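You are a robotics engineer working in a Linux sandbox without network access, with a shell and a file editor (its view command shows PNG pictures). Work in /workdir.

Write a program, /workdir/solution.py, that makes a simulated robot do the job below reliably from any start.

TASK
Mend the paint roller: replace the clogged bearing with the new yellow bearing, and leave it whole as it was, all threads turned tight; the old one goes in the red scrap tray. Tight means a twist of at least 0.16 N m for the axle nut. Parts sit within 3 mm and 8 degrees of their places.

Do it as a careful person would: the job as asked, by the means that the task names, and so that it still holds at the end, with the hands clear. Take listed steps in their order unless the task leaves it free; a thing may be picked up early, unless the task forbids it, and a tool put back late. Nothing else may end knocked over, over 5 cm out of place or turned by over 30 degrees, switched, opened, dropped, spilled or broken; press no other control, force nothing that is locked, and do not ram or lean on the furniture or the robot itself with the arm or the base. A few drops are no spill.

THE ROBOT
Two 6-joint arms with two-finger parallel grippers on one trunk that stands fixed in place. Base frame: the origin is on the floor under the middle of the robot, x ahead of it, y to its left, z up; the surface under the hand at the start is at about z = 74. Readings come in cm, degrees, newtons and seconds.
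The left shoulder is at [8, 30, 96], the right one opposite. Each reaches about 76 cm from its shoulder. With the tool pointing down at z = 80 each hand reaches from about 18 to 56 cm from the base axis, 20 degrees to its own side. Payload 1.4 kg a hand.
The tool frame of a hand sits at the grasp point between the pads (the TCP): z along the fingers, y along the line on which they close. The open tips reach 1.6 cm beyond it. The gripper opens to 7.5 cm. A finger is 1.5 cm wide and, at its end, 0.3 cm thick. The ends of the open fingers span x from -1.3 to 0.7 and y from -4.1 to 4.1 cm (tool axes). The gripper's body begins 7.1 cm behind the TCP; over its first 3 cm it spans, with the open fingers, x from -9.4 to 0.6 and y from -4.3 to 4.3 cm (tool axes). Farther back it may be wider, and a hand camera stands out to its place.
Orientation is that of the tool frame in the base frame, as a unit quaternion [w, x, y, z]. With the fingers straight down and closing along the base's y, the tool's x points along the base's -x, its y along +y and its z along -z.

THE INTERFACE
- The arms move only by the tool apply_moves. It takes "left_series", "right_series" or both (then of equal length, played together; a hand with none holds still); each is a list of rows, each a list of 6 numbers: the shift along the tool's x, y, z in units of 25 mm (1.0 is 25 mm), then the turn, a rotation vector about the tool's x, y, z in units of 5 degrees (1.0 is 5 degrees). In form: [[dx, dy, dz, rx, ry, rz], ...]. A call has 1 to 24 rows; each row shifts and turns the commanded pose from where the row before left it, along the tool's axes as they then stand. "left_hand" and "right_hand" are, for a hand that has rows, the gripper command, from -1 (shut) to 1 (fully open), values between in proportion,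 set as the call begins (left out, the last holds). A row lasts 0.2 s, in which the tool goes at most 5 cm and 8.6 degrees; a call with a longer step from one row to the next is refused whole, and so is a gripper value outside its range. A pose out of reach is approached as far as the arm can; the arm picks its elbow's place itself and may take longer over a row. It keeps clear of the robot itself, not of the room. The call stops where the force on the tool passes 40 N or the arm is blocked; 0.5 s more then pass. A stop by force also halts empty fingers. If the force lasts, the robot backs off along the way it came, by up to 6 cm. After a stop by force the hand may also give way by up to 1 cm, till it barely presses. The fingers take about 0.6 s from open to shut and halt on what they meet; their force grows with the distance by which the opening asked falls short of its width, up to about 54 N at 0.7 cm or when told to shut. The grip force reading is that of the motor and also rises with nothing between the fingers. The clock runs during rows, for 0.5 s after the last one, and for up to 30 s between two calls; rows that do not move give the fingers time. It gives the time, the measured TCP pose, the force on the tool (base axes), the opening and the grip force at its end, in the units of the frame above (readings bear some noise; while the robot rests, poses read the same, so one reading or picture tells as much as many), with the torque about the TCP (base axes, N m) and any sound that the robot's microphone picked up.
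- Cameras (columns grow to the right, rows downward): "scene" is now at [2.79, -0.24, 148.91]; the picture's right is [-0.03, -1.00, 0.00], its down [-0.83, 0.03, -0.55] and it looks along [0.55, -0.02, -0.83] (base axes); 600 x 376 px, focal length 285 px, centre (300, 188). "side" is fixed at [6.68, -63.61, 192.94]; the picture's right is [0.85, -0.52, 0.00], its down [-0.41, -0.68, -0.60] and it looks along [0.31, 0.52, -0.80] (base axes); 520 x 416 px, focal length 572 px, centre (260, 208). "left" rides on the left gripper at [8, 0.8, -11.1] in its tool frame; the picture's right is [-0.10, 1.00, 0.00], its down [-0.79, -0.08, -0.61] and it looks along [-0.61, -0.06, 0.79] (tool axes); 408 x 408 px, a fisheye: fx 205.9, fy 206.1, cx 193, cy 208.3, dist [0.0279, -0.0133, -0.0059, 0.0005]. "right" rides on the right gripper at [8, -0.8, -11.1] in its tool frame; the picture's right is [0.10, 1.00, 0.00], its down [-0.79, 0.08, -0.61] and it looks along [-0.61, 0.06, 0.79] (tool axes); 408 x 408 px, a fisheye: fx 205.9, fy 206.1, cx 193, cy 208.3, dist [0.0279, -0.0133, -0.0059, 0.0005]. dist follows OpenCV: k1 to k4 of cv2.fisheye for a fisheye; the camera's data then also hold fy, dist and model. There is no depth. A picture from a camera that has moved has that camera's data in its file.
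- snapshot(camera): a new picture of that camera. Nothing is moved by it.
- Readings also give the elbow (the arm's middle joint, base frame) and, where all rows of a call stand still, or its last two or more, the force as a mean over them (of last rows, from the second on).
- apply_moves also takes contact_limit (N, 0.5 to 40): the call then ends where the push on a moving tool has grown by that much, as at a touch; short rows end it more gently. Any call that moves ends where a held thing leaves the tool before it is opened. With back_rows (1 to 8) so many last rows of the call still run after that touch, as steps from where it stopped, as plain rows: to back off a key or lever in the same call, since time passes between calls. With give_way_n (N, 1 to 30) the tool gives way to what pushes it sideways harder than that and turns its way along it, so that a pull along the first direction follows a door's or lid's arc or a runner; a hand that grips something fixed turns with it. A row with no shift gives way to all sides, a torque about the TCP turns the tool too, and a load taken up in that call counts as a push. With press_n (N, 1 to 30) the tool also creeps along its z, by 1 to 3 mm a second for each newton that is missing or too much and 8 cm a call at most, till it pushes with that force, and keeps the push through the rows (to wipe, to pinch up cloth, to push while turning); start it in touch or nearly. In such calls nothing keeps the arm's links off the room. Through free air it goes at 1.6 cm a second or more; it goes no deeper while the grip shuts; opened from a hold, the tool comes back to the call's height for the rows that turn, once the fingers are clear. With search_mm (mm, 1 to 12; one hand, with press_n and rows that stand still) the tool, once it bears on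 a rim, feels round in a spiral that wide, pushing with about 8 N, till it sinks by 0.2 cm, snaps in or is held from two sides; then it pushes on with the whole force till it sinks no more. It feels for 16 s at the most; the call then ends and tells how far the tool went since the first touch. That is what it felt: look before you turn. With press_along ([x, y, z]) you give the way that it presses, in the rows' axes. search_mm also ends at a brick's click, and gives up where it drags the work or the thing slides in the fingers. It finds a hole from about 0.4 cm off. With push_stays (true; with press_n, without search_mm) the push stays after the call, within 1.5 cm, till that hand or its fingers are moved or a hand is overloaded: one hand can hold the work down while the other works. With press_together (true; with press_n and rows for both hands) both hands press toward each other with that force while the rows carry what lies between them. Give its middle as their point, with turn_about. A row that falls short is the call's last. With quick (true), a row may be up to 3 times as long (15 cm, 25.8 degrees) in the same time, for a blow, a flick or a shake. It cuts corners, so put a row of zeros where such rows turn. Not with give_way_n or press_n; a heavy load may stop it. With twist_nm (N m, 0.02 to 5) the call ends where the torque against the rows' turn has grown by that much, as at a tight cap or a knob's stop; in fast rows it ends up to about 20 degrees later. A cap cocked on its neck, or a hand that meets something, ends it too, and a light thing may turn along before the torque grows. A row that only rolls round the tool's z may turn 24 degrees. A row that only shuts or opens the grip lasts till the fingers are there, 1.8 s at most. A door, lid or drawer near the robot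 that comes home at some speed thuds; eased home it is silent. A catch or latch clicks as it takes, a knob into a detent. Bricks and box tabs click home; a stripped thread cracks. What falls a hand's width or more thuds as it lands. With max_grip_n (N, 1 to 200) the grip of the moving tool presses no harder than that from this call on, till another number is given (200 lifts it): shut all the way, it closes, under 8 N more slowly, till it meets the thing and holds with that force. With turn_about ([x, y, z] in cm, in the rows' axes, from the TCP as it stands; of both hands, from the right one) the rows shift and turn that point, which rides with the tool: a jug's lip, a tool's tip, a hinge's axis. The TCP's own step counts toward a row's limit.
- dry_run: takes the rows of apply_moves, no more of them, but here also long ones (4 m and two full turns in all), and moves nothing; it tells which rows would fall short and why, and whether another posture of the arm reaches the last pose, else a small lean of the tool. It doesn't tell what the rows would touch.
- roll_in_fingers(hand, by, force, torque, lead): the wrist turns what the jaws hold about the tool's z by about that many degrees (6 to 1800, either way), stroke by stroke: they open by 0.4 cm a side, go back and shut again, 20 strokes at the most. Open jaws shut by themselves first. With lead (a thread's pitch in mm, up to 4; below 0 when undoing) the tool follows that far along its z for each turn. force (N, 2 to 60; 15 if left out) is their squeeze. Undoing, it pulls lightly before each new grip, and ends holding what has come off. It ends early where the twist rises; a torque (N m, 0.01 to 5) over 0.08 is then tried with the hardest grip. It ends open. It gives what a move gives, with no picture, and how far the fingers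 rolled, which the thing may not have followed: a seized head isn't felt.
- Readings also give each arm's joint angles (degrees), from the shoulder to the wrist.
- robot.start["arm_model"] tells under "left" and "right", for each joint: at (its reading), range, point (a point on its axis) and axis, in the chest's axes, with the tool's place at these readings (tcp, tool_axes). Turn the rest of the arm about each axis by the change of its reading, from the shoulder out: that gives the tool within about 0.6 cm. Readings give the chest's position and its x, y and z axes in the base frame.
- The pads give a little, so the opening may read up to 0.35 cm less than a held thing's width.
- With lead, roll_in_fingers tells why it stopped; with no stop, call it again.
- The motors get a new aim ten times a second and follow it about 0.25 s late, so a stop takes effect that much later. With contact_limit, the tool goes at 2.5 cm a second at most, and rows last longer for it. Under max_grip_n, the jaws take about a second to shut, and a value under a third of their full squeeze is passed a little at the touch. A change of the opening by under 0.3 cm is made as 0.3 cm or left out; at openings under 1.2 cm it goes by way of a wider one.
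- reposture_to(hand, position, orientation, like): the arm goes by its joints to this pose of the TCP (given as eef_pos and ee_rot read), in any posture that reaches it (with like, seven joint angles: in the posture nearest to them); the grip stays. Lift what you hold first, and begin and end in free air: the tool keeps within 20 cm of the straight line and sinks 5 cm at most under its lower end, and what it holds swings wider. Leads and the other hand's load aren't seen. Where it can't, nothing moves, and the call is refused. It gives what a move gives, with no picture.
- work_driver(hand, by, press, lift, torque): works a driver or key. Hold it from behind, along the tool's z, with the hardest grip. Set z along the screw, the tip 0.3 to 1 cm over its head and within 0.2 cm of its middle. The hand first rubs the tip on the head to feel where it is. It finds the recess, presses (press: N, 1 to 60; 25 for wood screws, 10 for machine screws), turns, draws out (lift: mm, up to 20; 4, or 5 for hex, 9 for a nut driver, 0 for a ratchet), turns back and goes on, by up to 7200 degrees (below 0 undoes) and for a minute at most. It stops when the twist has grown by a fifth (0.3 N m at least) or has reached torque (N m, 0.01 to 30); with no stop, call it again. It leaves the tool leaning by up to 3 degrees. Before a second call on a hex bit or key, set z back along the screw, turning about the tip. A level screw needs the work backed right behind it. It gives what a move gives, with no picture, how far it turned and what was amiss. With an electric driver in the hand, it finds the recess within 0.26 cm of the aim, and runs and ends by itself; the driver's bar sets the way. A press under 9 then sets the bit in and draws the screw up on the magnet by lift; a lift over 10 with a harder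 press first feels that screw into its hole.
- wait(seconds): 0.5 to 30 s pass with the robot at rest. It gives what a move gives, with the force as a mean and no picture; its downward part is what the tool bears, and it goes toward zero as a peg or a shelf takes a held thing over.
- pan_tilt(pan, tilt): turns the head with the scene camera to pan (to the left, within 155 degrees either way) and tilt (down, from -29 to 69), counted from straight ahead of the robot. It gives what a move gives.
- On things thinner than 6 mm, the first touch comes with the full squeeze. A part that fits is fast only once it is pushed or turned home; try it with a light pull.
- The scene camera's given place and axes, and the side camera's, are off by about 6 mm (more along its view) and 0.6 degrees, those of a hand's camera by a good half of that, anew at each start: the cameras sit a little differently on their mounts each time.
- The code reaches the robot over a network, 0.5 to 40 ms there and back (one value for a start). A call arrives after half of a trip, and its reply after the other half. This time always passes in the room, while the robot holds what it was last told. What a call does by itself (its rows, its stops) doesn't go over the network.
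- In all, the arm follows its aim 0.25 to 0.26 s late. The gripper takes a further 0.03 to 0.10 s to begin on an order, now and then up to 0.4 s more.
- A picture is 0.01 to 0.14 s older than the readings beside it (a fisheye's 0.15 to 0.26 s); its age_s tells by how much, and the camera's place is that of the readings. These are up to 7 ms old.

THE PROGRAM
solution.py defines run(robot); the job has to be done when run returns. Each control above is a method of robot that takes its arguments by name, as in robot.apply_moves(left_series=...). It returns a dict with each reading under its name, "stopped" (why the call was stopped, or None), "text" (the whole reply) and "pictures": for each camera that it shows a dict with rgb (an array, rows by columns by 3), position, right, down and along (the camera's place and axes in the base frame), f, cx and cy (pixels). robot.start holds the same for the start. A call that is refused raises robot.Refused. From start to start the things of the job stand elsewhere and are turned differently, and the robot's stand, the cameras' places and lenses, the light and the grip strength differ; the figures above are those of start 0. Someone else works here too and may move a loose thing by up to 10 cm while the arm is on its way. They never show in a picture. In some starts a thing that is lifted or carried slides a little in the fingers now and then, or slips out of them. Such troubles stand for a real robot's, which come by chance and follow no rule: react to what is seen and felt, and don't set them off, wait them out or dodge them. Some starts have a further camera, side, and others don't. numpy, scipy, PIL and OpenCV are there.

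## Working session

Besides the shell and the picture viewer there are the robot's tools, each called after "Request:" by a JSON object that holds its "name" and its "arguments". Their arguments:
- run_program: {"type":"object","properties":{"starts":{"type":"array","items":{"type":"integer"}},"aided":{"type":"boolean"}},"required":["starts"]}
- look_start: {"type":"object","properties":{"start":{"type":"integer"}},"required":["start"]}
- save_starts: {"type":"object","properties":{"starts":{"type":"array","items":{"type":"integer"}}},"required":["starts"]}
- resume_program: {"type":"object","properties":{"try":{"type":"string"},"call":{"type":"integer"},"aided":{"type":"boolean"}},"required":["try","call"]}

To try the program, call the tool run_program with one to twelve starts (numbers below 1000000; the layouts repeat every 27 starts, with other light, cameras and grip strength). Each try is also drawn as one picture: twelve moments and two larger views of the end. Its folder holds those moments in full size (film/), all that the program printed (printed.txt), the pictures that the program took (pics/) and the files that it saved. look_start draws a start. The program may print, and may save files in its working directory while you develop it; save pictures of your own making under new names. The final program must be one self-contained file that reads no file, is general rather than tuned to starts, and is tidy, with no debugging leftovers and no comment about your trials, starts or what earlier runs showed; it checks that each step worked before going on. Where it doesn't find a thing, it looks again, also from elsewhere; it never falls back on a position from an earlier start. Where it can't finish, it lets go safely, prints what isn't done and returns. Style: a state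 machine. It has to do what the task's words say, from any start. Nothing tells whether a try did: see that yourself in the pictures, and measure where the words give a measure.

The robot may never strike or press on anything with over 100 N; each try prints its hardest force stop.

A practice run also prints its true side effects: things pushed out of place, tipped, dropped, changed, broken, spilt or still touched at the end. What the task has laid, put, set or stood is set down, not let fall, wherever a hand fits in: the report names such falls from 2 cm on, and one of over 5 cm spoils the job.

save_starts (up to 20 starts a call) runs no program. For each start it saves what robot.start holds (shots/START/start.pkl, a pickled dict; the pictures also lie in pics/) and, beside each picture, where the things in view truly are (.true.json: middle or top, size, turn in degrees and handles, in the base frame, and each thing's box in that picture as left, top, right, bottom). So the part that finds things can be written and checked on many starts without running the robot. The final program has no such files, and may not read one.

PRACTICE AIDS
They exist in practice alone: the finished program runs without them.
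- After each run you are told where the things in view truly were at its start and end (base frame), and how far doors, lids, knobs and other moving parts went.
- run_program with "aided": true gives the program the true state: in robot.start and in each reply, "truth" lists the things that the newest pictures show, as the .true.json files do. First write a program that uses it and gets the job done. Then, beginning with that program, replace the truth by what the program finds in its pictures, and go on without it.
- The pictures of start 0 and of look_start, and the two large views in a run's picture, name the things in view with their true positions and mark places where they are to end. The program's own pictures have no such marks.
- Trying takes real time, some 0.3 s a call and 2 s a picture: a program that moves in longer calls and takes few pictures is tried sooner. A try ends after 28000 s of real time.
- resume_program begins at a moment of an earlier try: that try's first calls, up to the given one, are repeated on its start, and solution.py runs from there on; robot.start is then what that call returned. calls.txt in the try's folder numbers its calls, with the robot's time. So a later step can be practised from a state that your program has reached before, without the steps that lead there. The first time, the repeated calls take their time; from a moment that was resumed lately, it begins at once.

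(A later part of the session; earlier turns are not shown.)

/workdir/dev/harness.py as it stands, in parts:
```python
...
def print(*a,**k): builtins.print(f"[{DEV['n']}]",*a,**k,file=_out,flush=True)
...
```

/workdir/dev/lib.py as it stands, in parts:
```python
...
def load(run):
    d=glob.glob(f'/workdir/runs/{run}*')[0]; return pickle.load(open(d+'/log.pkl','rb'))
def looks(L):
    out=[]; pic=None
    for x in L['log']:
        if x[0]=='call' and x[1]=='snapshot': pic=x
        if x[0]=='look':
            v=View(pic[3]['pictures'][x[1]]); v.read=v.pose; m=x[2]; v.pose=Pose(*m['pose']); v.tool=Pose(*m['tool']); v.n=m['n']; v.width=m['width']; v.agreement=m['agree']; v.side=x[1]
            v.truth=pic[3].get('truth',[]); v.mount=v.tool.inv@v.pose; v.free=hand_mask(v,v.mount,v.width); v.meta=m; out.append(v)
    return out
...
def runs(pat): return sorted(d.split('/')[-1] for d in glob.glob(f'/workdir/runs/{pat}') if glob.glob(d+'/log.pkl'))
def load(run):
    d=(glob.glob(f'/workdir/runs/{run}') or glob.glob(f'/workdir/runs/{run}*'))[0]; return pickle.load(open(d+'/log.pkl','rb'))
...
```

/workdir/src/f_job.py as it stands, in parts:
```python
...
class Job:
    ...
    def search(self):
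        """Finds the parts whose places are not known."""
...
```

Request:
{"name": "run_program", "arguments": {"starts": [458,459,460,461,462,463,464,465,466,467,468,469], "aided": false}}

```text
start 458: the program ran to its end; ended at 1318 s after 853 calls; force stops 0; side effects: none; picture: runs/066_start458/film.png
truly, at the start (base frame, cm): new yellow bearing middle [53.9, 5.4, 75.7], turned 112.0 degrees; short roller sleeve middle [48.0, 23.0, 83.3], turned -90.0 degrees; black end bearing middle [48.0, 23.0, 88.3], turned -90.0 degrees; axle nut middle [48.0, 23.0, 89.7], turned -90.0 degrees; clogged bearing middle [48.0, 23.0, 78.7], turned -90.0 degrees; roller scrap top [56.0, -28.5, 75.3], turned -90.0 degrees; red scrap tray middle [56.0, -28.5, 76.0], turned -90.0 degrees; clamped roller frame middle [55.7, 23.0, 82.6], turned -90.0 degrees; roller work board middle [57.0, -3.0, 74.4], turned -90.0 degrees; wax pot middle [79.7, 32.0, 77.1], turned -90.0 degrees; green touch-up pot middle [79.7, 24.0, 77.5], turned -90.0 degrees
truly, at the end (base frame, cm): new yellow bearing middle [48.0, 23.0, 78.7], turned 50.0 degrees; short roller sleeve middle [48.0, 23.0, 83.3], turned -97.0 degrees; black end bearing middle [48.0, 23.0, 88.3], turned -77.0 degrees; axle nut middle [48.0, 23.0, 89.7], turned -97.0 degrees; clogged bearing middle [56.1, -28.6, 76.1], turned 36.0 degrees; roller scrap top [56.0, -28.5, 75.3], turned -90.0 degrees; red scrap tray middle [56.0, -28.5, 76.0], turned -90.0 degrees; clamped roller frame middle [55.8, 23.0, 82.6], turned -90.0 degrees
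Done: the roller is whole with its new bearing, its nut is tight (0.47 N m), and the clogged bearing is in the tray.

start 459: the program ran to its end; ended at 1319 s after 826 calls; force stops 0; side effects: none; picture: runs/066_start459/film.png
truly, at the start (base frame, cm): new yellow bearing middle [45.8, 1.6, 75.7], turned -177.0 degrees; short roller sleeve middle [43.0, 23.0, 83.3], turned -90.0 degrees; black end bearing middle [43.0, 23.0, 88.3], turned -90.0 degrees; axle nut middle [43.0, 23.0, 89.7], turned -90.0 degrees; clogged bearing middle [43.0, 23.0, 78.7], turned -90.0 degrees; roller scrap top [51.0, -28.5, 75.3], turned -90.0 degrees; red scrap tray middle [51.0, -28.5, 76.0], turned -90.0 degrees; clamped roller frame middle [50.7, 23.0, 82.6], turned -90.0 degrees; roller work board middle [52.0, -3.0, 74.4], turned -90.0 degrees; wax pot middle [74.7, 32.0, 77.1], turned -90.0 degrees; green touch-up pot middle [74.7, 24.0, 77.5], turned -90.0 degrees
truly, at the end (base frame, cm): new yellow bearing middle [43.0, 23.0, 78.7], turned 175.0 degrees; short roller sleeve middle [42.9, 23.0, 83.3], turned -96.0 degrees; black end bearing middle [43.0, 23.0, 88.3], turned -78.0 degrees; axle nut middle [43.0, 23.0, 89.7], turned 71.0 degrees; clogged bearing middle [51.1, -28.8, 76.1], turned -98.0 degrees; roller scrap top [51.0, -28.5, 75.3], turned -90.0 degrees; red scrap tray middle [51.0, -28.5, 76.0], turned -90.0 degrees; clamped roller frame middle [50.7, 23.0, 82.6], turned -90.0 degrees
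Trouble: the left arm was stopped: stopped in row 12 (left hand): the held thing left the tool; the commanded pose is now the measured one.
Trouble: the left arm was stopped: stopped in row 6 (left hand): the held thing left the tool; the commanded pose is now the measured one.
Done: the roller is whole with its new bearing, its nut is tight (0.44 N m), and the clogged bearing is in the tray.

start 460: the program ran to its end; ended at 1275 s after 814 calls; force stops 0; side effects: none; picture: runs/066_start460/film.png
truly, at the start (base frame, cm): new yellow bearing middle [47.5, 13.1, 75.7], turned 167.0 degrees; short roller sleeve middle [48.0, 23.0, 83.3], turned -90.0 degrees; black end bearing middle [48.0, 23.0, 88.3], turned -90.0 degrees; axle nut middle [48.0, 23.0, 89.7], turned -90.0 degrees; clogged bearing middle [48.0, 23.0, 78.7], turned -90.0 degrees; roller scrap top [56.0, -28.5, 75.3], turned -90.0 degrees; red scrap tray middle [56.0, -28.5, 76.0], turned -90.0 degrees; clamped roller frame middle [55.7, 23.0, 82.6], turned -90.0 degrees; roller work board middle [57.0, -3.0, 74.4], turned -90.0 degrees; wax pot middle [79.7, 32.0, 77.1], turned -90.0 degrees; green touch-up pot middle [79.7, 24.0, 77.5], turned -90.0 degrees
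truly, at the end (base frame, cm): new yellow bearing middle [48.0, 23.1, 78.7], turned 171.0 degrees; short roller sleeve middle [48.0, 23.0, 83.3], turned -82.0 degrees; black end bearing middle [48.0, 23.0, 88.3], turned -78.0 degrees; axle nut middle [48.0, 23.0, 89.7], turned -96.0 degrees; clogged bearing middle [55.8, -28.8, 76.1], turned -83.0 degrees; roller scrap top [56.0, -28.5, 75.3], turned -90.0 degrees; red scrap tray middle [56.0, -28.5, 76.0], turned -90.0 degrees; clamped roller frame middle [55.8, 23.0, 82.6], turned -90.0 degrees
Done: the roller is whole with its new bearing, its nut is tight (0.51 N m), and the clogged bearing is in the tray.

start 461: the program ran to its end; ended at 1247 s after 820 calls; force stops 0; side effects: none; picture: runs/066_start461/film.png
truly, at the start (base frame, cm): new yellow bearing middle [40.6, 7.6, 75.7], turned -43.0 degrees; short roller sleeve middle [48.0, 18.0, 83.3], turned -90.0 degrees; black end bearing middle [48.0, 18.0, 88.3], turned -90.0 degrees; axle nut middle [48.0, 18.0, 89.7], turned -90.0 degrees; clogged bearing middle [48.0, 18.0, 78.7], turned -90.0 degrees; roller scrap top [56.0, -33.5, 75.3], turned -90.0 degrees; red scrap tray middle [56.0, -33.5, 76.0], turned -90.0 degrees; clamped roller frame middle [55.7, 18.0, 82.6], turned -90.0 degrees; roller work board middle [57.0, -8.0, 74.4], turned -90.0 degrees; wax pot middle [79.7, 27.0, 77.1], turned -90.0 degrees; green touch-up pot middle [79.7, 19.0, 77.5], turned -90.0 degrees
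truly, at the end (base frame, cm): new yellow bearing middle [48.0, 17.9, 78.7], turned -106.0 degrees; short roller sleeve middle [47.8, 17.9, 83.3], turned -97.0 degrees; black end bearing middle [47.9, 18.0, 88.4], turned -84.0 degrees; axle nut middle [48.0, 17.9, 89.7], turned -81.0 degrees; clogged bearing middle [56.0, -33.6, 76.1], turned -175.0 degrees; roller scrap top [56.0, -33.5, 75.3], turned -90.0 degrees; red scrap tray middle [56.0, -33.5, 76.0], turned -90.0 degrees; clamped roller frame middle [55.7, 18.0, 82.6], turned -90.0 degrees
Done: the roller is whole with its new bearing, its nut is tight (0.36 N m), and the clogged bearing is in the tray.

start 462: the program ran to its end; ended at 1328 s after 857 calls; force stops 0; side effects: none; picture: runs/066_start462/film.png
truly, at the start (base frame, cm): new yellow bearing middle [44.4, -0.1, 75.7], turned 132.0 degrees; short roller sleeve middle [48.0, 18.0, 83.3], turned -90.0 degrees; black end bearing middle [48.0, 18.0, 88.3], turned -90.0 degrees; axle nut middle [48.0, 18.0, 89.7], turned -90.0 degrees; clogged bearing middle [48.0, 18.0, 78.7], turned -90.0 degrees; roller scrap top [56.0, -33.5, 75.3], turned -90.0 degrees; red scrap tray middle [56.0, -33.5, 76.0], turned -90.0 degrees; clamped roller frame middle [55.7, 18.0, 82.6], turned -90.0 degrees; roller work board middle [57.0, -8.0, 74.4], turned -90.0 degrees; wax pot middle [79.7, 27.0, 77.1], turned -90.0 degrees; green touch-up pot middle [79.7, 19.0, 77.5], turned -90.0 degrees
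truly, at the end (base frame, cm): new yellow bearing middle [48.0, 18.0, 78.7], turned 119.0 degrees; short roller sleeve middle [48.0, 17.9, 83.3], turned -88.0 degrees; black end bearing middle [48.0, 18.0, 88.3], turned -84.0 degrees; axle nut middle [48.0, 18.0, 89.7], turned -73.0 degrees; clogged bearing middle [56.0, -33.7, 76.1], turned 160.0 degrees; roller scrap top [56.0, -33.5, 75.3], turned -90.0 degrees; red scrap tray middle [56.0, -33.5, 76.0], turned -90.0 degrees; clamped roller frame middle [55.7, 18.0, 82.6], turned -90.0 degrees
Trouble: the right arm was stopped: stopped in row 6 (right hand): the held thing left the tool; the commanded pose is now the measured one.
Done: the roller is whole with its new bearing, its nut is tight (0.39 N m), and the clogged bearing is in the tray.

start 463: the program ran to its end; ended at 1255 s after 791 calls; force stops 0; side effects: none; picture: runs/066_start463/film.png
truly, at the start (base frame, cm): new yellow bearing middle [49.9, 3.1, 75.7], turned -112.0 degrees; short roller sleeve middle [48.0, 23.0, 83.3], turned -90.0 degrees; black end bearing middle [48.0, 23.0, 88.3], turned -90.0 degrees; axle nut middle [48.0, 23.0, 89.7], turned -90.0 degrees; clogged bearing middle [48.0, 23.0, 78.7], turned -90.0 degrees; roller scrap top [56.0, -28.5, 75.3], turned -90.0 degrees; red scrap tray middle [56.0, -28.5, 76.0], turned -90.0 degrees; clamped roller frame middle [55.7, 23.0, 82.6], turned -90.0 degrees; roller work board middle [57.0, -3.0, 74.4], turned -90.0 degrees; wax pot middle [79.7, 32.0, 77.1], turned -90.0 degrees; green touch-up pot middle [79.7, 24.0, 77.5], turned -90.0 degrees
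truly, at the end (base frame, cm): new yellow bearing middle [48.0, 23.0, 78.7], turned -101.0 degrees; short roller sleeve middle [47.8, 22.9, 83.3], turned -83.0 degrees; black end bearing middle [47.9, 23.0, 88.3], turned -78.0 degrees; axle nut middle [48.0, 22.9, 89.7], turned -74.0 degrees; clogged bearing middle [56.3, -29.0, 76.1], turned -108.0 degrees; roller scrap top [56.0, -28.5, 75.3], turned -90.0 degrees; red scrap tray middle [56.0, -28.5, 76.0], turned -90.0 degrees; clamped roller frame middle [55.7, 23.0, 82.6], turned -90.0 degrees
Done: the roller is whole with its new bearing, its nut is tight (0.41 N m), and the clogged bearing is in the tray.

start 464: the program ran to its end; ended at 1242 s after 795 calls; force stops 0; side effects: none; picture: runs/066_start464/film.png
truly, at the start (base frame, cm): new yellow bearing middle [36.2, 10.3, 75.7], turned -19.0 degrees; short roller sleeve middle [43.0, 23.0, 83.3], turned -90.0 degrees; black end bearing middle [43.0, 23.0, 88.3], turned -90.0 degrees; axle nut middle [43.0, 23.0, 89.7], turned -90.0 degrees; clogged bearing middle [43.0, 23.0, 78.7], turned -90.0 degrees; roller scrap top [51.0, -28.5, 75.3], turned -90.0 degrees; red scrap tray middle [51.0, -28.5, 76.0], turned -90.0 degrees; clamped roller frame middle [50.7, 23.0, 82.6], turned -90.0 degrees; roller work board middle [52.0, -3.0, 74.4], turned -90.0 degrees; wax pot middle [74.7, 32.0, 77.1], turned -90.0 degrees; green touch-up pot middle [74.7, 24.0, 77.5], turned -90.0 degrees
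truly, at the end (base frame, cm): new yellow bearing middle [43.0, 23.0, 78.7], turned -54.0 degrees; short roller sleeve middle [42.9, 22.9, 83.3], turned -99.0 degrees; black end bearing middle [43.0, 23.0, 88.4], turned -79.0 degrees; axle nut middle [43.0, 23.0, 89.7], turned -79.0 degrees; clogged bearing middle [51.0, -28.6, 76.1], turned -148.0 degrees; roller scrap top [51.0, -28.4, 75.3], turned -90.0 degrees; red scrap tray middle [51.0, -28.4, 76.0], turned -90.0 degrees; clamped roller frame middle [50.8, 23.0, 82.6], turned -90.0 degrees
Done: the roller is whole with its new bearing, its nut is tight (0.38 N m), and the clogged bearing is in the tray.

start 465: the program ran to its end; ended at 1252 s after 780 calls; force stops 0; side effects: none; picture: runs/066_start465/film.png
truly, at the start (base frame, cm): new yellow bearing middle [34.2, 9.8, 75.7], turned -3.0 degrees; short roller sleeve middle [38.0, 28.0, 83.3], turned -90.0 degrees; black end bearing middle [38.0, 28.0, 88.3], turned -90.0 degrees; axle nut middle [38.0, 28.0, 89.7], turned -90.0 degrees; clogged bearing middle [38.0, 28.0, 78.7], turned -90.0 degrees; roller scrap top [46.0, -23.5, 75.3], turned -90.0 degrees; red scrap tray middle [46.0, -23.5, 76.0], turned -90.0 degrees; roller work board middle [47.0, 2.0, 74.4], turned -90.0 degrees; clamped roller frame middle [45.7, 28.0, 82.6], turned -90.0 degrees; yellow duster middle [81.4, -38.2, 76.3], its own corners [[71.9, -30.9, 74.1], [74.8, -39.3, 74.1], [74.0, -48.4, 74.6], [87.7, -33.5, 74.1]], 26% lying open
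truly, at the end (base frame, cm): new yellow bearing middle [38.0, 28.1, 78.7], turned -82.0 degrees; short roller sleeve middle [37.9, 28.1, 83.3], turned -90.0 degrees; black end bearing middle [38.0, 28.1, 88.3], turned -73.0 degrees; axle nut middle [38.0, 28.0, 89.7], turned -91.0 degrees; clogged bearing middle [45.5, -24.1, 76.1], turned -20.0 degrees; roller scrap top [46.0, -23.5, 75.3], turned -90.0 degrees; red scrap tray middle [46.0, -23.5, 76.0], turned -90.0 degrees
Done: the roller is whole with its new bearing, its nut is tight (0.38 N m), and the clogged bearing is in the tray.

start 466: the program ran to its end; ended at 1223 s after 790 calls; force stops 0; side effects: none; picture: runs/066_start466/film.png
truly, at the start (base frame, cm): new yellow bearing middle [52.2, 12.8, 75.7], turned -102.0 degrees; short roller sleeve middle [48.0, 23.0, 83.3], turned -90.0 degrees; black end bearing middle [48.0, 23.0, 88.3], turned -90.0 degrees; axle nut middle [48.0, 23.0, 89.7], turned -90.0 degrees; clogged bearing middle [48.0, 23.0, 78.7], turned -90.0 degrees; roller scrap top [56.0, -28.5, 75.3], turned -90.0 degrees; red scrap tray middle [56.0, -28.5, 76.0], turned -90.0 degrees; clamped roller frame middle [55.7, 23.0, 82.6], turned -90.0 degrees; roller work board middle [57.0, -3.0, 74.4], turned -90.0 degrees; wax pot middle [79.7, 32.0, 77.1], turned -90.0 degrees; green touch-up pot middle [79.7, 24.0, 77.5], turned -90.0 degrees
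truly, at the end (base frame, cm): new yellow bearing middle [47.9, 23.0, 78.7], turned 100.0 degrees; short roller sleeve middle [47.9, 23.0, 83.3], turned -87.0 degrees; black end bearing middle [47.9, 23.0, 88.3], turned -77.0 degrees; axle nut middle [48.0, 23.0, 89.7], turned -97.0 degrees; clogged bearing middle [55.9, -28.7, 76.1], turned 54.0 degrees; roller scrap top [56.0, -28.5, 75.3], turned -90.0 degrees; red scrap tray middle [56.0, -28.5, 76.0], turned -90.0 degrees; clamped roller frame middle [55.7, 23.0, 82.6], turned -90.0 degrees
Done: the roller is whole with its new bearing, its nut is tight (0.43 N m), and the clogged bearing is in the tray.

start 467: the program ran to its end; ended at 1195 s after 757 calls; force stops 0; side effects: none; picture: runs/066_start467/film.png
truly, at the start (base frame, cm): new yellow bearing middle [42.9, 15.9, 75.7], turned -112.0 degrees; short roller sleeve middle [43.0, 28.0, 83.3], turned -90.0 degrees; black end bearing middle [43.0, 28.0, 88.3], turned -90.0 degrees; axle nut middle [43.0, 28.0, 89.7], turned -90.0 degrees; clogged bearing middle [43.0, 28.0, 78.7], turned -90.0 degrees; roller scrap top [51.0, -23.5, 75.3], turned -90.0 degrees; red scrap tray middle [51.0, -23.5, 76.0], turned -90.0 degrees; roller work board middle [52.0, 2.0, 74.4], turned -90.0 degrees
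truly, at the end (base frame, cm): new yellow bearing middle [43.0, 28.1, 78.7], turned 179.0 degrees; short roller sleeve middle [43.0, 28.0, 83.3], turned -89.0 degrees; black end bearing middle [43.0, 28.1, 88.3], turned -69.0 degrees; axle nut middle [43.0, 28.0, 89.7], turned -83.0 degrees; clogged bearing middle [50.5, -23.5, 76.1], turned -82.0 degrees; roller scrap top [51.0, -23.5, 75.3], turned -90.0 degrees; red scrap tray middle [51.0, -23.5, 76.0], turned -90.0 degrees
Done: the roller is whole with its new bearing, its nut is tight (0.36 N m), and the clogged bearing is in the tray.

start 468: the program ran to its end; ended at 1209 s after 773 calls; force stops 0; side effects: none; picture: runs/066_start468/film.png
truly, at the start (base frame, cm): new yellow bearing middle [45.6, 15.8, 75.7], turned -175.0 degrees; short roller sleeve middle [43.0, 28.0, 83.3], turned -90.0 degrees; black end bearing middle [43.0, 28.0, 88.3], turned -90.0 degrees; axle nut middle [43.0, 28.0, 89.7], turned -90.0 degrees; clogged bearing middle [43.0, 28.0, 78.7], turned -90.0 degrees; roller scrap top [51.0, -23.5, 75.3], turned -90.0 degrees; red scrap tray middle [51.0, -23.5, 76.0], turned -90.0 degrees; roller work board middle [52.0, 2.0, 74.4], turned -90.0 degrees
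truly, at the end (base frame, cm): new yellow bearing middle [43.1, 28.1, 78.7], turned 134.0 degrees; short roller sleeve middle [43.0, 28.0, 83.3], turned -85.0 degrees; black end bearing middle [43.1, 28.0, 88.3], turned -72.0 degrees; axle nut middle [43.0, 28.0, 89.7], turned -90.0 degrees; clogged bearing middle [50.6, -23.8, 76.1], turned -116.0 degrees; roller scrap top [51.0, -23.5, 75.3], turned -90.0 degrees; red scrap tray middle [51.0, -23.5, 76.0], turned -90.0 degrees
Done: the roller is whole with its new bearing, its nut is tight (0.50 N m), and the clogged bearing is in the tray.

start 469: the program ran to its end; ended at 1237 s after 786 calls; force stops 0; side effects: none; picture: runs/066_start469/film.png
truly, at the start (base frame, cm): new yellow bearing middle [43.2, 0.7, 75.7], turned 127.0 degrees; short roller sleeve middle [43.0, 23.0, 83.3], turned -90.0 degrees; black end bearing middle [43.0, 23.0, 88.3], turned -90.0 degrees; axle nut middle [43.0, 23.0, 89.7], turned -90.0 degrees; clogged bearing middle [43.0, 23.0, 78.7], turned -90.0 degrees; roller scrap top [51.0, -28.5, 75.3], turned -90.0 degrees; red scrap tray middle [51.0, -28.5, 76.0], turned -90.0 degrees; clamped roller frame middle [50.7, 23.0, 82.6], turned -90.0 degrees; roller work board middle [52.0, -3.0, 74.4], turned -90.0 degrees; wax pot middle [74.7, 32.0, 77.1], turned -90.0 degrees; green touch-up pot middle [74.7, 24.0, 77.5], turned -90.0 degrees
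truly, at the end (base frame, cm): new yellow bearing middle [42.9, 23.0, 78.7], turned 124.0 degrees; short roller sleeve middle [42.7, 23.0, 83.3], turned -91.0 degrees; black end bearing middle [42.9, 23.0, 88.3], turned -78.0 degrees; axle nut middle [42.9, 23.0, 89.7], turned -97.0 degrees; clogged bearing middle [50.9, -28.8, 76.1], turned -107.0 degrees; roller scrap top [51.0, -28.5, 75.3], turned -90.0 degrees; red scrap tray middle [51.0, -28.5, 76.0], turned -90.0 degrees; clamped roller frame middle [50.7, 23.0, 82.6], turned -90.0 degrees
Done: the roller is whole with its new bearing, its nut is tight (0.37 N m), and the clogged bearing is in the tray.
```

```bash
cd /workdir; ls runs/066_start469 runs/066_start469/film; ls runs/066_start469/pics | wc -l; ls runs/066_start469/pics | tail -5; tail -45 runs/066_start469/calls.txt | cut -c1-200 | head -5; grep -n -i "left the tool\|stopped" runs/066_start459/calls.txt runs/066_start462/calls.txt | cut -c1-260; cat /tmp/m.py; cat dev/pics.py
```

```text
runs/066_start469:
calls.txt
film
film.png
pics
printed.txt
solution.py

runs/066_start469/film:
00_0s.png
01_36s.png
02_87s.png
03_136s.png
04_190s.png
05_277s.png
06_430s.png
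07_596s.png
08_734s.png
09_860s.png
10_1063s.png
11_1237s.png
236
834_right.png
839_right.json
839_right.png
843_right.json
843_right.png
742 1175.2 s snapshot
743 1176.8 s apply_moves
744 1177.9 s wait
745 1177.9 s snapshot
746 1179.8 s apply_moves
import sys; sys.path.insert(0,'/workdir/dev')
from pics import pics
from PIL import Image, ImageDraw
run,a,b,out=sys.argv[1],int(sys.argv[2]),int(sys.argv[3]),sys.argv[4]
P={k:v for k,v in pics(run).items() if a<=k<=b}
print(len(P))
W=8; s=200
im=Image.new('RGB',(W*s,((len(P)+W-1)//W)*s))
for i,(k,f) in enumerate(P.items()):
    c=Image.open(f).convert('RGB').crop((93,110,293,310))
    ImageDraw.Draw(c).text((3,3),f"{k} {f.split('_')[-1][:-4]}",fill=(255,0,0))
    im.paste(c,((i%W)*s,(i//W)*s))
im.save(out)
import os,re
def pics(run):
    """call number -> picture path of a run without a log"""
    ks=[int(l.split()[0]) for l in open(f'/workdir/runs/{run}/calls.txt') if l.split()[-1]=='snapshot']
    fs=sorted((int(f.split('_')[0]),f) for f in os.listdir(f'/workdir/runs/{run}/pics') if f.endswith('png') and not f.startswith('000'))
    assert len(ks)==len(fs),(len(ks),len(fs))
    return {k:f'/workdir/runs/{run}/pics/{f}' for k,(_,f) in zip(ks,fs)}
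```

View /workdir/runs/066_start469/film.png

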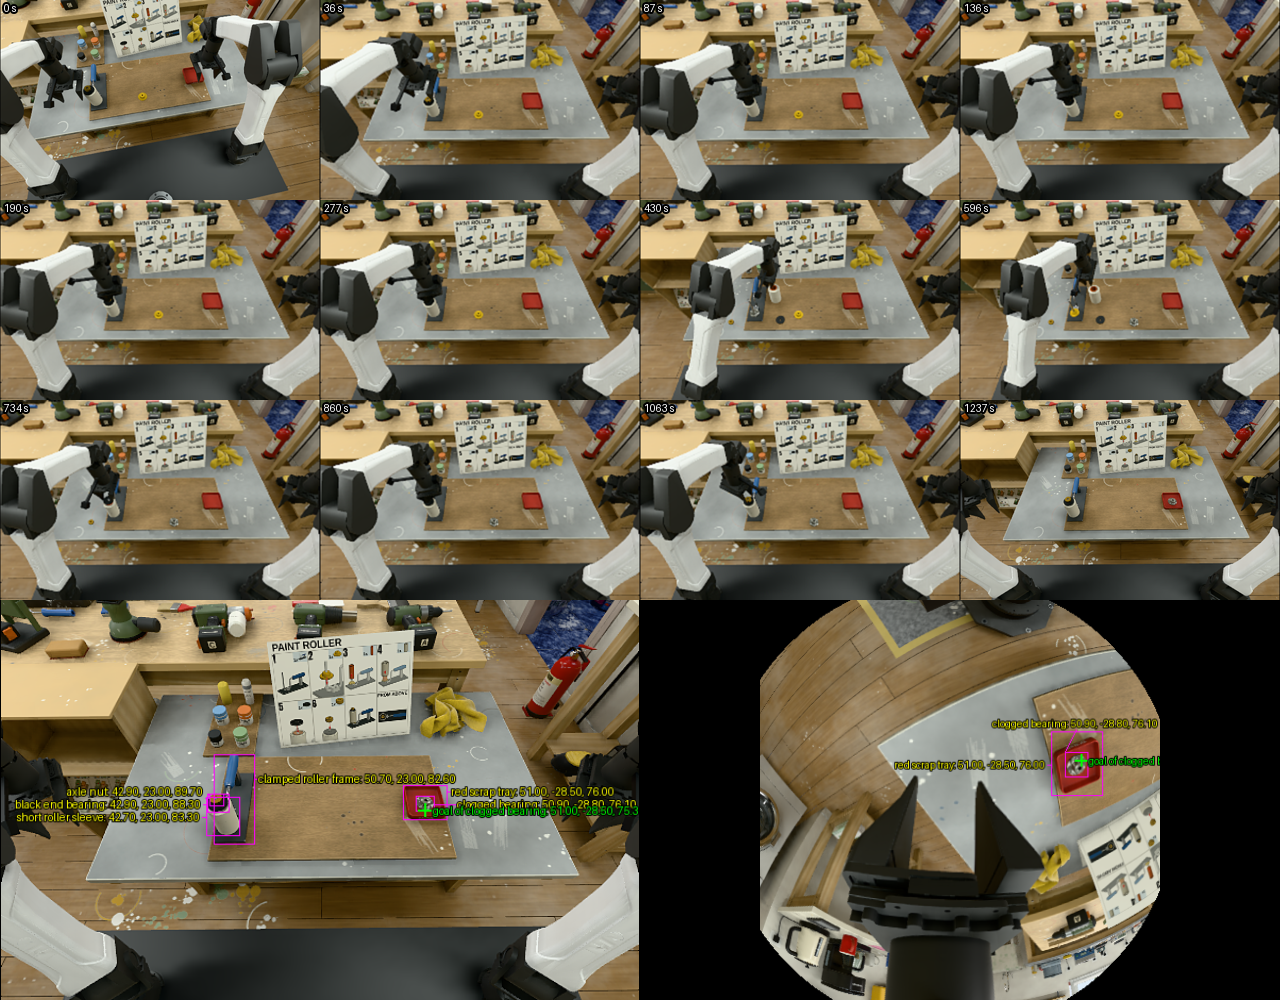

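```bash
cd /workdir && cmp solution.py runs/066_start469/solution.py && echo same; cat dev/rp.py; cat dev/resume.py | head -60; cat dev/lib.py | head -80
```

```text
same
# rp.py: replay(run, upto, setup) runs a run's own program on its logged replies; setup(G) may patch it
import sys,pickle,os
class Done(BaseException): pass
def replay(run,upto,setup):
    d='/workdir/runs/'+run; L=pickle.load(open(d+'/log.pkl','rb')); calls=[x for x in L['log'] if x[0]=='call']
    os.makedirs('/tmp/rp',exist_ok=True); os.chdir('/tmp/rp')
    G={'__name__':'sol'}; exec(open(d+'/solution.py').read(),G)
    class R:
        start=L['start']; n=0
        class Refused(Exception): pass
        def __getattr__(s,name):
            def f(**k):
                if s.n>=min(upto,len(calls)): raise Done
                x=calls[s.n]; assert x[1]==name,(s.n,name,x[1]); s.n+=1; return x[3]
            return f
    r=R()
    if 'truth' in r.start: G['DEV']['B']=G['true_board'](r.start)
    job=G['Job'](r); setup(G,r,job)
    try: job.run()
    except Done: pass
    return G,job
# resume.py RUN CALL METHOD CODE_FILE: solution.py = src + harness + the run's Job state at the first entry of Hand.METHOD after CALL + CODE (defines go(job))
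import sys,pickle,base64,glob,io
exec(open('/workdir/dev/rp.py').read())
run,call,method,code=sys.argv[1],int(sys.argv[2]),sys.argv[3],open(sys.argv[4]).read()
def setup(G,r,job):
    cls,name=method.split('.'); f=getattr(G[cls],name)
    def g(self,*a,**k):
        if r.n>=call: print('stopped at call',r.n); raise Done
        return f(self,*a,**k)
    setattr(G[cls],name,g)
G,job=replay(run,10**6,setup)
def plain(x):
    if isinstance(x,G['Pose']): return ('Pose',x.p,x.R)
    if isinstance(x,G['Part']): return ('Part',x.name)
    if isinstance(x,G['Arm']): return ('Hand',x.side)
    if isinstance(x,list): return [plain(y) for y in x]
    if isinstance(x,dict): return ('dict',[(plain(k),plain(v)) for k,v in x.items()])
    return x
def fields(o,*but): return {k:plain(v) for k,v in vars(o).items() if k not in but}
S=dict(job=fields(job,'link','bench','hands'),bench={k:plain(getattr(job.bench,k)) for k in('stack','tray','in_tray')},
       parts=[{k:plain(getattr(p,k)) for k in('pose','flats','tried')} for p in job.bench.parts],
       hands=[fields(h,'link','bench','kinematics') for h in job.hands],B=plain(G['DEV']['B']))
st=job.link.robot.start; S['start']={k:v for k,v in st.items() if k!='pictures'}
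S['start']['pictures']={c:{k:(v[:4,:4] if k=='rgb' else v) for k,v in p.items()} for c,p in st['pictures'].items()}
S['reply']={k:v for k,v in job.link.reply.items() if k!='pictures'}
src=''.join(open(f).read() for f in sorted(glob.glob('/workdir/src/*.py')))+open('/workdir/dev/harness.py').read()
open('/workdir/solution.py','w').write(src+f'\nSTATE={base64.b64encode(pickle.dumps(S))!r}\n'+'''
def restored(robot):
    import base64
    S=pickle.loads(base64.b64decode(STATE))
    class Old: start=S['start']
    for p in Old.start['pictures'].values(): p['rgb']=np.full((408,408,3),150,np.uint8)
    job=Job(Old); job.link.robot=robot; job.link.reply=S['reply']
    def back(x):
        if isinstance(x,list): return [back(y) for y in x]
        if isinstance(x,tuple) and x and isinstance(x[0],str):
            if x[0]=='Pose': return Pose(x[1],x[2])
            if x[0]=='Part': return next(p for p in job.bench.parts if p.name==x[1])
            if x[0]=='Hand': return next(h for h in job.hands if h.side==x[1])
            if x[0]=='dict': return {back(k):back(v) for k,v in x[1]}
        return x
    for o,d in [(job,S['job']),(job.bench,S['bench']),*zip(job.bench.parts,S['parts']),*zip(job.hands,S['hands'])]:
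        for k,v in d.items(): setattr(o,k,back(v))
    DEV['B']=back(S['B']); return job
def run(robot):
    try: go(restored(robot))
    except Exception: pexc()
    finally: devsave(robot)
'''+code)
import sys,pickle,glob,json
for f in sorted(glob.glob('/workdir/src/*.py')): exec(open(f).read())
from PIL import Image, ImageDraw
np.set_printoptions(precision=2, suppress=True, linewidth=220)
def load(run):
    d=glob.glob(f'/workdir/runs/{run}*')[0]; return pickle.load(open(d+'/log.pkl','rb'))
def looks(L):
    out=[]; pic=None
    for x in L['log']:
        if x[0]=='call' and x[1]=='snapshot': pic=x
        if x[0]=='look':
            v=View(pic[3]['pictures'][x[1]]); v.read=v.pose; m=x[2]; v.pose=Pose(*m['pose']); v.tool=Pose(*m['tool']); v.n=m['n']; v.width=m['width']; v.agreement=m['agree']; v.side=x[1]
            v.truth=pic[3].get('truth',[]); v.mount=v.tool.inv@v.pose; v.free=hand_mask(v,v.mount,v.width); v.meta=m; out.append(v)
    return out
def true_board(start):
    T={t['name']:t for t in start['truth']}; b=T['roller work board']; R=turn([0,0,b['yaw']+90])
    return Pose(np.r_[b['centre'][:2],74.9]+R@[-9,26,0],R)
def rect(v,origin,ex,ey,half=3.2,res=.02,grid=.5):
    t=np.arange(-half,half+1e-6,res); P=np.array(origin,float)+t[None,:,None]*np.array(ex)+t[::-1,None,None]*np.array(ey)
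    px=v.project(P).astype(np.float32); im=cv2.remap(v.rgb,px[...,0],px[...,1],cv2.INTER_CUBIC).clip(0,255).astype(np.uint8)
    n=len(t)
    if grid:
        for g in np.arange(-int(half/grid),int(half/grid)+1)*grid:
            k=int(round((g+half)/res)); w=3 if abs(g-round(g))>.01 else 6
            im[n//2-w:n//2+w,k]=(0,255,0); im[k,n//2-w:n//2+w]=(0,255,0)
    return im
def plan(v,c,**k): return rect(v,c,(1,0,0),(0,1,0),**k)
def elev(v,c,**k):
    d=np.array(c)-v.pose.p; d[2]=0; d=unit(d); return rect(v,c,np.cross(d,UP),UP,**k)
def tile(ims,cols,path='/tmp/m.png',labels=None):
    h=max(i.shape[0] for i in ims); w=max(i.shape[1] for i in ims); W=np.zeros((h*((len(ims)+cols-1)//cols),w*min(cols,len(ims)),3),np.uint8)
    for k,i in enumerate(ims):
        i=np.ascontiguousarray(i).clip(0,255).astype(np.uint8)
        if labels: cv2.putText(i,str(labels[k]),(3,12),0,.4,(0,255,0))
        W[(k//cols)*h:(k//cols)*h+i.shape[0],(k%cols)*w:(k%cols)*w+i.shape[1]]=i
    Image.fromarray(W).save(path)
NAMES={'nut':'axle nut','end bearing':'black end','sleeve':'sleeve','core':'core','clogged bearing':'clogged','new bearing':'new yellow'}
def truths(v,B,parts):
    """true poses (upright approximations; tilt reported) of parts in a view"""
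    out={}
    for p in parts:
        for t in v.truth:
            if NAMES[p.name] in t['name'] and 'centre' in t: out[p.name]=(Pose(B.inv(t['centre'])-p.height/2*UP),t['tilt'])
    return out
def runs(pat): return sorted(d.split('/')[-1] for d in glob.glob(f'/workdir/runs/{pat}') if glob.glob(d+'/log.pkl'))
def load(run):
    d=(glob.glob(f'/workdir/runs/{run}') or glob.glob(f'/workdir/runs/{run}*'))[0]; return pickle.load(open(d+'/log.pkl','rb'))
def overlay(v,scale=1.3,parts=True):
    im=cv2.resize(v.rgb.clip(0,255).astype(np.uint8),None,fx=scale,fy=scale,interpolation=cv2.INTER_CUBIC)
    def dots(P,c):
        P=P[v.sees(P,[])]
        for x,y in (v.project(P)+.5)*scale-.5: cv2.circle(im,(int(round(x)),int(round(y))),0 if scale<1.6 else 1,c,-1)
    dots(slab_edges(BOARD,BOARD_EDGE_Z,.7,v.pose.p)[0],(255,0,255)); dots(slab_edges(PLATE,PLATE_EDGE_Z,.4,v.pose.p)[0],(0,255,255))
    if parts:
        for p in roller_parts():
            if p.name in v.meta['parts']:
                g=Pose(*v.meta['parts'][p.name]); dots(g(p.edges(g.inv(v.pose.p))[0][::2]),(0,255,0))
    return im
```

```bash
cd /workdir && awk '$2>1090 && $2<1180' runs/066_start469/calls.txt | tr '\n' ';' | sed 's/apply_moves/am/g; s/snapshot/SNAP/g; s/ s / /g'; echo; python3 /tmp/m.py 066_start469 660 730 /tmp/a.png
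```

```text
691 1090.2 am;692 1098.0 am;693 1100.6 am;694 1101.6 wait;695 1101.7 SNAP;696 1103.1 am;697 1108.3 am;698 1109.4 am;699 1111.4 am;700 1112.1 am;701 1119.9 am;702 1122.2 am;703 1123.2 am;704 1124.5 am;705 1125.8 am;706 1126.9 wait;707 1126.9 SNAP;708 1128.2 am;709 1131.8 am;710 1132.9 am;711 1133.8 am;712 1134.8 am;713 1136.3 am;714 1137.1 am;715 1138.2 am;716 1139.3 am;717 1140.3 am;718 1141.6 am;719 1143.2 am;720 1144.2 wait;721 1144.2 SNAP;722 1145.4 wait;723 1145.5 SNAP;724 1151.0 am;725 1151.8 am;726 1152.9 am;727 1158.1 am;728 1159.1 wait;729 1159.1 SNAP;730 1159.3 SNAP;731 1160.3 am;732 1161.3 wait;733 1161.4 SNAP;734 1164.9 am;735 1165.9 wait;736 1165.9 SNAP;737 1170.1 am;738 1171.2 wait;739 1171.2 SNAP;740 1174.2 am;741 1175.2 wait;742 1175.2 SNAP;743 1176.8 am;744 1177.9 wait;745 1177.9 SNAP;746 1179.8 am;
7
```

```bash
cd /workdir && python3 - <<'EOF'
exec(open('/workdir/dev/lib.py').read())
print(runs('*'))
L=load(runs('056*')[0])
print(set(x[0] for x in L['log']))
V=looks(L)
v=V[-14]
print(v.meta.keys()); print([ (t['name'],t.get('centre')) for t in v.truth])
EOF
cat dev/harness.py | head -70
```

```text
['003_start3', '004_start10', '004_start3', '005_start10', '006_start10', '007_start10', '008_start10', '009_start10', '010_start10', '011_start10', '012_start10', '013_start10', '014_start10', '015_start10', '016_start10', '017_start10', '020_start10', '021_start10', '022_start0', '022_start12', '022_start2', '023_start1', '023_start11', '023_start13', '023_start14', '023_start15', '023_start3', '023_start4', '023_start5', '023_start6', '023_start7', '023_start8', '023_start9', '024_start1', '025_start1', '026_start16', '026_start17', '026_start18', '026_start19', '026_start20', '026_start21', '026_start22', '026_start23', '026_start24', '026_start25',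 '026_start26', '026_start39', '027_start16', '027_start17', '027_start18', '027_start19', '027_start20', '027_start21', '027_start22', '027_start23', '027_start24', '027_start25', '027_start26', '027_start39', '028_start23', '029_start23', '030_start23', '031_start23', '032_start27', '032_start28', '032_start29', '032_start30', '032_start31', '032_start32', '032_start33', '032_start34', '032_start35', '032_start36', '032_start37', '032_start38', '034_start30', '035_start40', '035_start41', '035_start42', '035_start43', '035_start44', '035_start45', '035_start46', '035_start48', '035_start50', '035_start57', '035_start66', '035_start67', '036_start41', '036_start42', '036_start44', '036_start47', '036_start49', '036_start51', '036_start52', '036_start53', '036_start57', '036_start66', '036_start67', '036_start93', '037_start0', '043_start201', '043_start203', '043_start221', '043_start234', '043_start236', '043_start241', '043_start245', '043_start249', '043_start278', '043_start280', '043_start292', '043_start53', '044_start245', '044_start298', '044_start300', '044_start304', '044_start305', '044_start308', '044_start310', '044_start313', '044_start318', '044_start320', '044_start322', '044_start53', '048_start409', '048_start415', '048_start419', '048_start420', '056_start425', '056_start426', '056_start427', '056_start428', '056_start429', '056_start430', '056_start431', '056_start432', '056_start433', '056_start434', '056_start444', '056_start445', '062_start430', '063_start430', '064_start430']
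{'call', 'look'}
dict_keys(['pose', 'tool', 'agree', 'width', 'state', 'n', 'parts', 'held'])
[('new yellow bearing', [48.0, 23.1, 78.7]), ('short roller sleeve', [48.0, 22.9, 83.3]), ('black end bearing', [48.0, 23.0, 88.3]), ('axle nut', [48.0, 23.0, 89.7]), ('clogged bearing', [44.1, -0.2, 75.7]), ('roller scrap', None), ('red scrap tray', [56.0, -28.5, 76.0]), ('roller work board', [57.0, -3.0, 74.4]), ('clamped roller frame', [55.7, 23.0, 82.6])]

# ---- dev harness
import pickle, time, traceback, builtins, functools
np.set_printoptions(precision=2, suppress=True, linewidth=220)
LOG=[]; DEV={'truth':[],'B':None,'n':0,'depth':0}
_out=open('out.txt','w')
def print(*a,**k): builtins.print(f"[{DEV['n']}]",*a,**k,file=_out,flush=True)
def pexc(): print(traceback.format_exc())
_call=Link.call
def _logged(self,name,**k):
    r=_call(self,name,**k); DEV['n']+=1; LOG.append(('call',name,k,r))
    if name=='snapshot': DEV['truth']=r.get('truth',[])
    if r.get('stopped'): print('STOPPED',r['stopped'])
    for l in r.get('text','').split('\n'):
        if 'sound' in l.lower() or 'heard' in l.lower(): print('SOUND',l)
    return r
Link.call=_logged
_look=Arm.take_view
def _look2(self,*a,**k):
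    v=_look(self,*a,**k)
    parts={p.name:(p.pose.p.copy(),p.pose.R.copy()) for p in self.bench.parts if p.pose is not None}
    LOG.append(('look',self.side,dict(pose=(v.pose.p,v.pose.R),tool=(v.tool.p,v.tool.R),agree=v.agreement,width=self.width,state=self.state.copy(),n=DEV['n'],parts=parts,held=self.held and self.held.name),None))
    if v.agreement<0.6: print('   low board agreement',round(v.agreement,2))
    return v
Arm.take_view=_look2
NAMES={'nut':'axle nut','end bearing':'black end','sleeve':'sleeve','core':'core','clogged bearing':'clogged','new bearing':'new yellow'}
def true_of(part):
    for t in DEV['truth']:
        if NAMES[part.name] in t['name'] and 'centre' in t: return DEV['B'].inv(t['centre']),t['tilt'],t['foot_top_z'][0]-74.9
_fit=Part.fit
def _fit2(self,view,guess,*a,**k):
    r=_fit(self,view,guess,*a,**k); t=true_of(self) if DEV['B'] else None
    c=r[0]((0,0,self.height/2))
    print('     fit',self.name,r[0].p,'tilt %.1f'%angle_between(r[0].R[:,2],UP),'moved',r[0].p-guess.p,'agree %.2f col %.2f'%r[1:3],*(('| err',c-t[0],'tilt',t[1],'foot %.1f'%t[2]) if t else ()))
    return r
Part.fit=_fit2
def trace(cls,*names):
    for name in names:
        def wrap(f,name=name):
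            @functools.wraps(f)
            def g(self,*a,**k):
                print(' '*DEV['depth']+name,*[x.name if isinstance(x,Part) else x.p if isinstance(x,Pose) else x.side if isinstance(x,Arm) else x for x in a])
                DEV['depth']+=1
                try: return f(self,*a,**k)
                finally: DEV['depth']-=1
            return g
        if hasattr(cls,name): setattr(cls,name,wrap(getattr(cls,name)))
def after(cls,*names):
    for name in names:
        def wrap(f,name=name):
            def g(self,*a,**k):
                r=f(self,*a,**k); show(self if isinstance(self,Arm) else self.hand,'    after '+name); return r
            return g
        if hasattr(cls,name): setattr(cls,name,wrap(getattr(cls,name)))
def true_board(start):
    T={t['name']:t for t in start['truth']}; b=T['roller work board']; R=turn([0,0,b['yaw']+90])
    return Pose(np.r_[b['centre'][:2],74.9]+R@[-9,26,0],R)
def show(a,tag=''):
    p=a.pose@a.grip if a.held else a.pose; print(tag,'part' if a.held else 'tcp',p.p,'lag',(a.command-a.read_joints()).round(1),'F',a.reading('wrist_force'),'T',a.reading('ft_torque'),'w',a.width,a.reading('finger_force'))
def devsave(robot): pickle.dump({'start':robot.start,'log':LOG},open('log.pkl','wb'))
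trace(Job,'survey','search','recover','fetch','locate_tray','unscrew','take_off','set_aside','inspect','give_up','seat','put_on','slip_over','screw_on','tighten','centre_sleeve','scrap','finish')
trace(Hand,'press','calibrate','park','approach','set_down','let_go','align','travel')
after(Hand,'shut','carry','tap'); after(Job,'turn_wrist','nut_is_free')
def result(cls,*names):
    for name in names:
        def wrap(f,name=name):
            def g(self,*a,**k):
                r=f(self,*a,**k); print('    =',name,np.round(r,2) if isinstance(r,(float,np.ndarray)) else r); return r
            return g
        setattr(cls,name,wrap(getattr(cls,name)))
```

```bash
cd /workdir && cat > /tmp/sl.py <<'EOF'
exec(open('/workdir/dev/lib.py').read())
import re,os
rows=[]
for run in runs('056*')+runs('044*')+runs('043*')+runs('048*')+runs('036*')+runs('035*'):
    f=f'/workdir/runs/{run}/out.txt'
    if not os.path.exists(f): continue
    lines=open(f).read().split('\n')
    ks=[i for i,l in enumerate(lines) if 'centre_sleeve' in l]
    if not ks: continue
    out=[]; nut=None
    for l in lines[ks[-1]+1:]:
        if re.search(r'\] *(scrap|finish|recover)',l): break
        m=re.search(r'fit (nut|sleeve) \[([^\]]*)\].*agree (\S+).*err \[([^\]]*)\]',l)
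        if m:
            p=np.array(m[2].split(),float); e=np.array(m[4].split(),float)
            if m[1]=='nut': nut=(p,e)
            elif nut: out.append(((p-nut[0])[:2],(p-e-nut[0]+nut[1])[:2],float(m[3])))
    print(run,' ; '.join(f'seen {a} true {b} {c}' for a,b,c in out))
    rows+=[np.r_[a,b,k==len(out)-1] for k,(a,b,c) in enumerate(out)]
R=np.array(rows); E=R[:,:2]-R[:,2:4]; print(len(R),'err mean',E.mean(0),'sd',E.std(0)); F=R[R[:,4]>0]; print('final true mean',F[:,2:4].mean(0),'norms',np.sort(np.hypot(*F[:,2:4].T)))
EOF
python3 /tmp/sl.py
```

```text
056_start425 seen [ 0.06 -0.09] true [ 0.01 -0.1 ] 0.94
056_start426 seen [-0.12 -0.12] true [-0.05 -0.11] 0.9
056_start427 seen [ 0.08 -0.01] true [0.11 0.01] 0.94
056_start428 seen [-0.13  0.01] true [-0.14  0.  ] 0.91
056_start429 seen [-0.06 -0.02] true [-0.06  0.  ] 0.85
056_start431 seen [ 0.01 -0.07] true [-0.07 -0.1 ] 0.9
056_start432 seen [-0.02 -0.09] true [-0.1  0. ] 0.94
056_start433 seen [ 0.09 -0.01] true [0.01 0.  ] 0.94
056_start444 seen [ 0.01 -0.2 ] true [-0.01 -0.08] 0.86 ; seen [ 0.05 -0.12] true [ 0.   -0.14] 0.92
056_start445 seen [0.01 0.05] true [-0.01  0.02] 0.82
044_start245 seen [-0.09  0.03] true [-0.04  0.  ] 0.88
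044_start298 seen [-0.14 -0.11] true [-0.04 -0.1 ] 0.94 ; seen [-0.06 -0.12] true [-0.09 -0.11] 0.88
044_start300 seen [ 0.01 -0.01] true [0.02 0.  ] 0.89
044_start304 seen [ 0.01 -0.1 ] true [ 0.  -0.1] 0.87
044_start305 seen [0.06 0.08] true [0.01 0.09] 0.94
044_start308 seen [ 0.   -0.02] true [ 0.02 -0.09] 0.9
044_start310 
044_start313 seen [ 0.01 -0.01] true [-0.08 -0.01] 0.88
044_start318 seen [-0.17  0.01] true [-0.14  0.  ] 0.91 ; seen [-0.06 -0.02] true [-0.11 -0.01] 0.93
044_start320 seen [-0.05  0.02] true [-0.06  0.01] 0.85
044_start322 seen [ 0.03 -0.08] true [-0.08 -0.01] 0.95
044_start53 seen [-0.01 -0.03] true [0.01 0.  ] 0.88
043_start201 seen [ 0.02 -0.19] true [ 0.15 -0.08] 0.76 ; seen [ 0.08 -0.13] true [ 0.08 -0.07] 0.94
043_start203 seen [-0.16 -0.08] true [-0.14 -0.11] 0.89 ; seen [-0.13 -0.15] true [-0.18 -0.12] 0.89 ; seen [-0.04 -0.06] true [-0.07 -0.01] 0.89
043_start221 seen [ 0.05 -0.01] true [0.01 0.  ] 0.94
043_start234 seen [ 0.   -0.12] true [ 0.02 -0.09] 0.9
043_start236 seen [-0.05 -0.12] true [-0.05 -0.1 ] 0.88
043_start241 seen [ 0.07 -0.16] true [ 0.01 -0.21] 0.94 ; seen [0.04 0.  ] true [-0.08 -0.1 ] 0.92
043_start249 seen [-0.01 -0.09] true [-0.08 -0.01] 0.95
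043_start278 seen [ 0.06 -0.04] true [0. 0.] 0.92
043_start280 seen [-0.16 -0.04] true [-0.15 -0.09] 0.9 ; seen [-0.09 -0.08] true [-0.18 -0.12] 0.89
043_start292 seen [-0.01 -0.19] true [-0.08 -0.2 ] 0.94 ; seen [-0.03 -0.17] true [-0.09 -0.2 ] 0.95
048_start409 seen [ 0.02 -0.02] true [-0.08 -0.1 ] 0.95
048_start415 seen [-0.13 -0.02] true [-0.05 -0.1 ] 0.9
048_start419 seen [ 0.06 -0.03] true [ 0.01 -0.01] 0.95
036_start41 seen [-0.11 -0.02] true [-0.05  0.01] 0.89 ; seen [-0.22  0.09] true [-0.28  0.07] 0.9 ; seen [-0.18  0.18] true [-0.27  0.11] 0.82
036_start42 seen [ 0.11 -0.02] true [ 0.02 -0.01] 0.93 ; seen [ 0.   -0.02] true [-0.09 -0.01] 0.88
036_start44 seen [-0.05 -0.04] true [-0.08  0.  ] 0.89 ; seen [-0.2  -0.07] true [-0.16 -0.03] 0.84 ; seen [-0.24 -0.04] true [-0.29 -0.02] 0.9
036_start47 seen [ 0.03 -0.04] true [-0.08 -0.11] 0.94
036_start49 seen [ 0.17 -0.03] true [ 0.22 -0.09] 0.92 ; seen [-0.26 -0.07] true [-0.18 -0.05] 0.73 ; seen [-0.21 -0.13] true [-0.19 -0.11] 0.89
036_start51 seen [ 0.1  -0.13] true [ 0.02 -0.09] 0.92 ; seen [ 0.1  -0.16] true [ 0.14 -0.19] 0.88 ; seen [ 0.07 -0.09] true [ 0.02 -0.1 ] 0.92
036_start52 seen [ 0.04 -0.04] true [-0.08 -0.11] 0.94
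036_start53 seen [ 0.01 -0.02] true [0. 0.] 0.94
036_start57 seen [ 0.   -0.06] true [-0.08 -0.1 ] 0.94
036_start66 seen [-0.05  0.08] true [-0.03  0.01] 0.86 ; seen [0.04 0.1 ] true [-0.01  0.  ] 0.85 ; seen [-0.44 -0.07] true [-0.29 -0.15] 0.79
036_start67 seen [ 0.03 -0.2 ] true [ 0.   -0.09] 0.84 ; seen [ 0.11 -0.09] true [ 0.02 -0.15] 0.92 ; seen [ 0.09 -0.08] true [ 0.02 -0.13] 0.72
036_start93 seen [ 0.15 -0.19] true [ 0.2  -0.16] 0.87 ; seen [ 0.12 -0.31] true [ 0.17 -0.27] 0.81 ; seen [ 0.21 -0.29] true [ 0.23 -0.37] 0.83
70 err mean [0.02 0.  ] sd [0.06 0.05]
final true mean [-0.05 -0.06] norms [0.   0.   0.01 0.01 0.01 0.01 0.02 0.02 0.04 0.06 0.06 0.07 0.08 0.08 0.08 0.09 0.09 0.09 0.09 0.1  0.1  0.1  0.1  0.11 0.11 0.11 0.11 0.11 0.12 0.12 0.13 0.13 0.13 0.13 0.14 0.14 0.14 0.14 0.14 0.22 0.22 0.22 0.29
 0.29 0.33 0.44]
```

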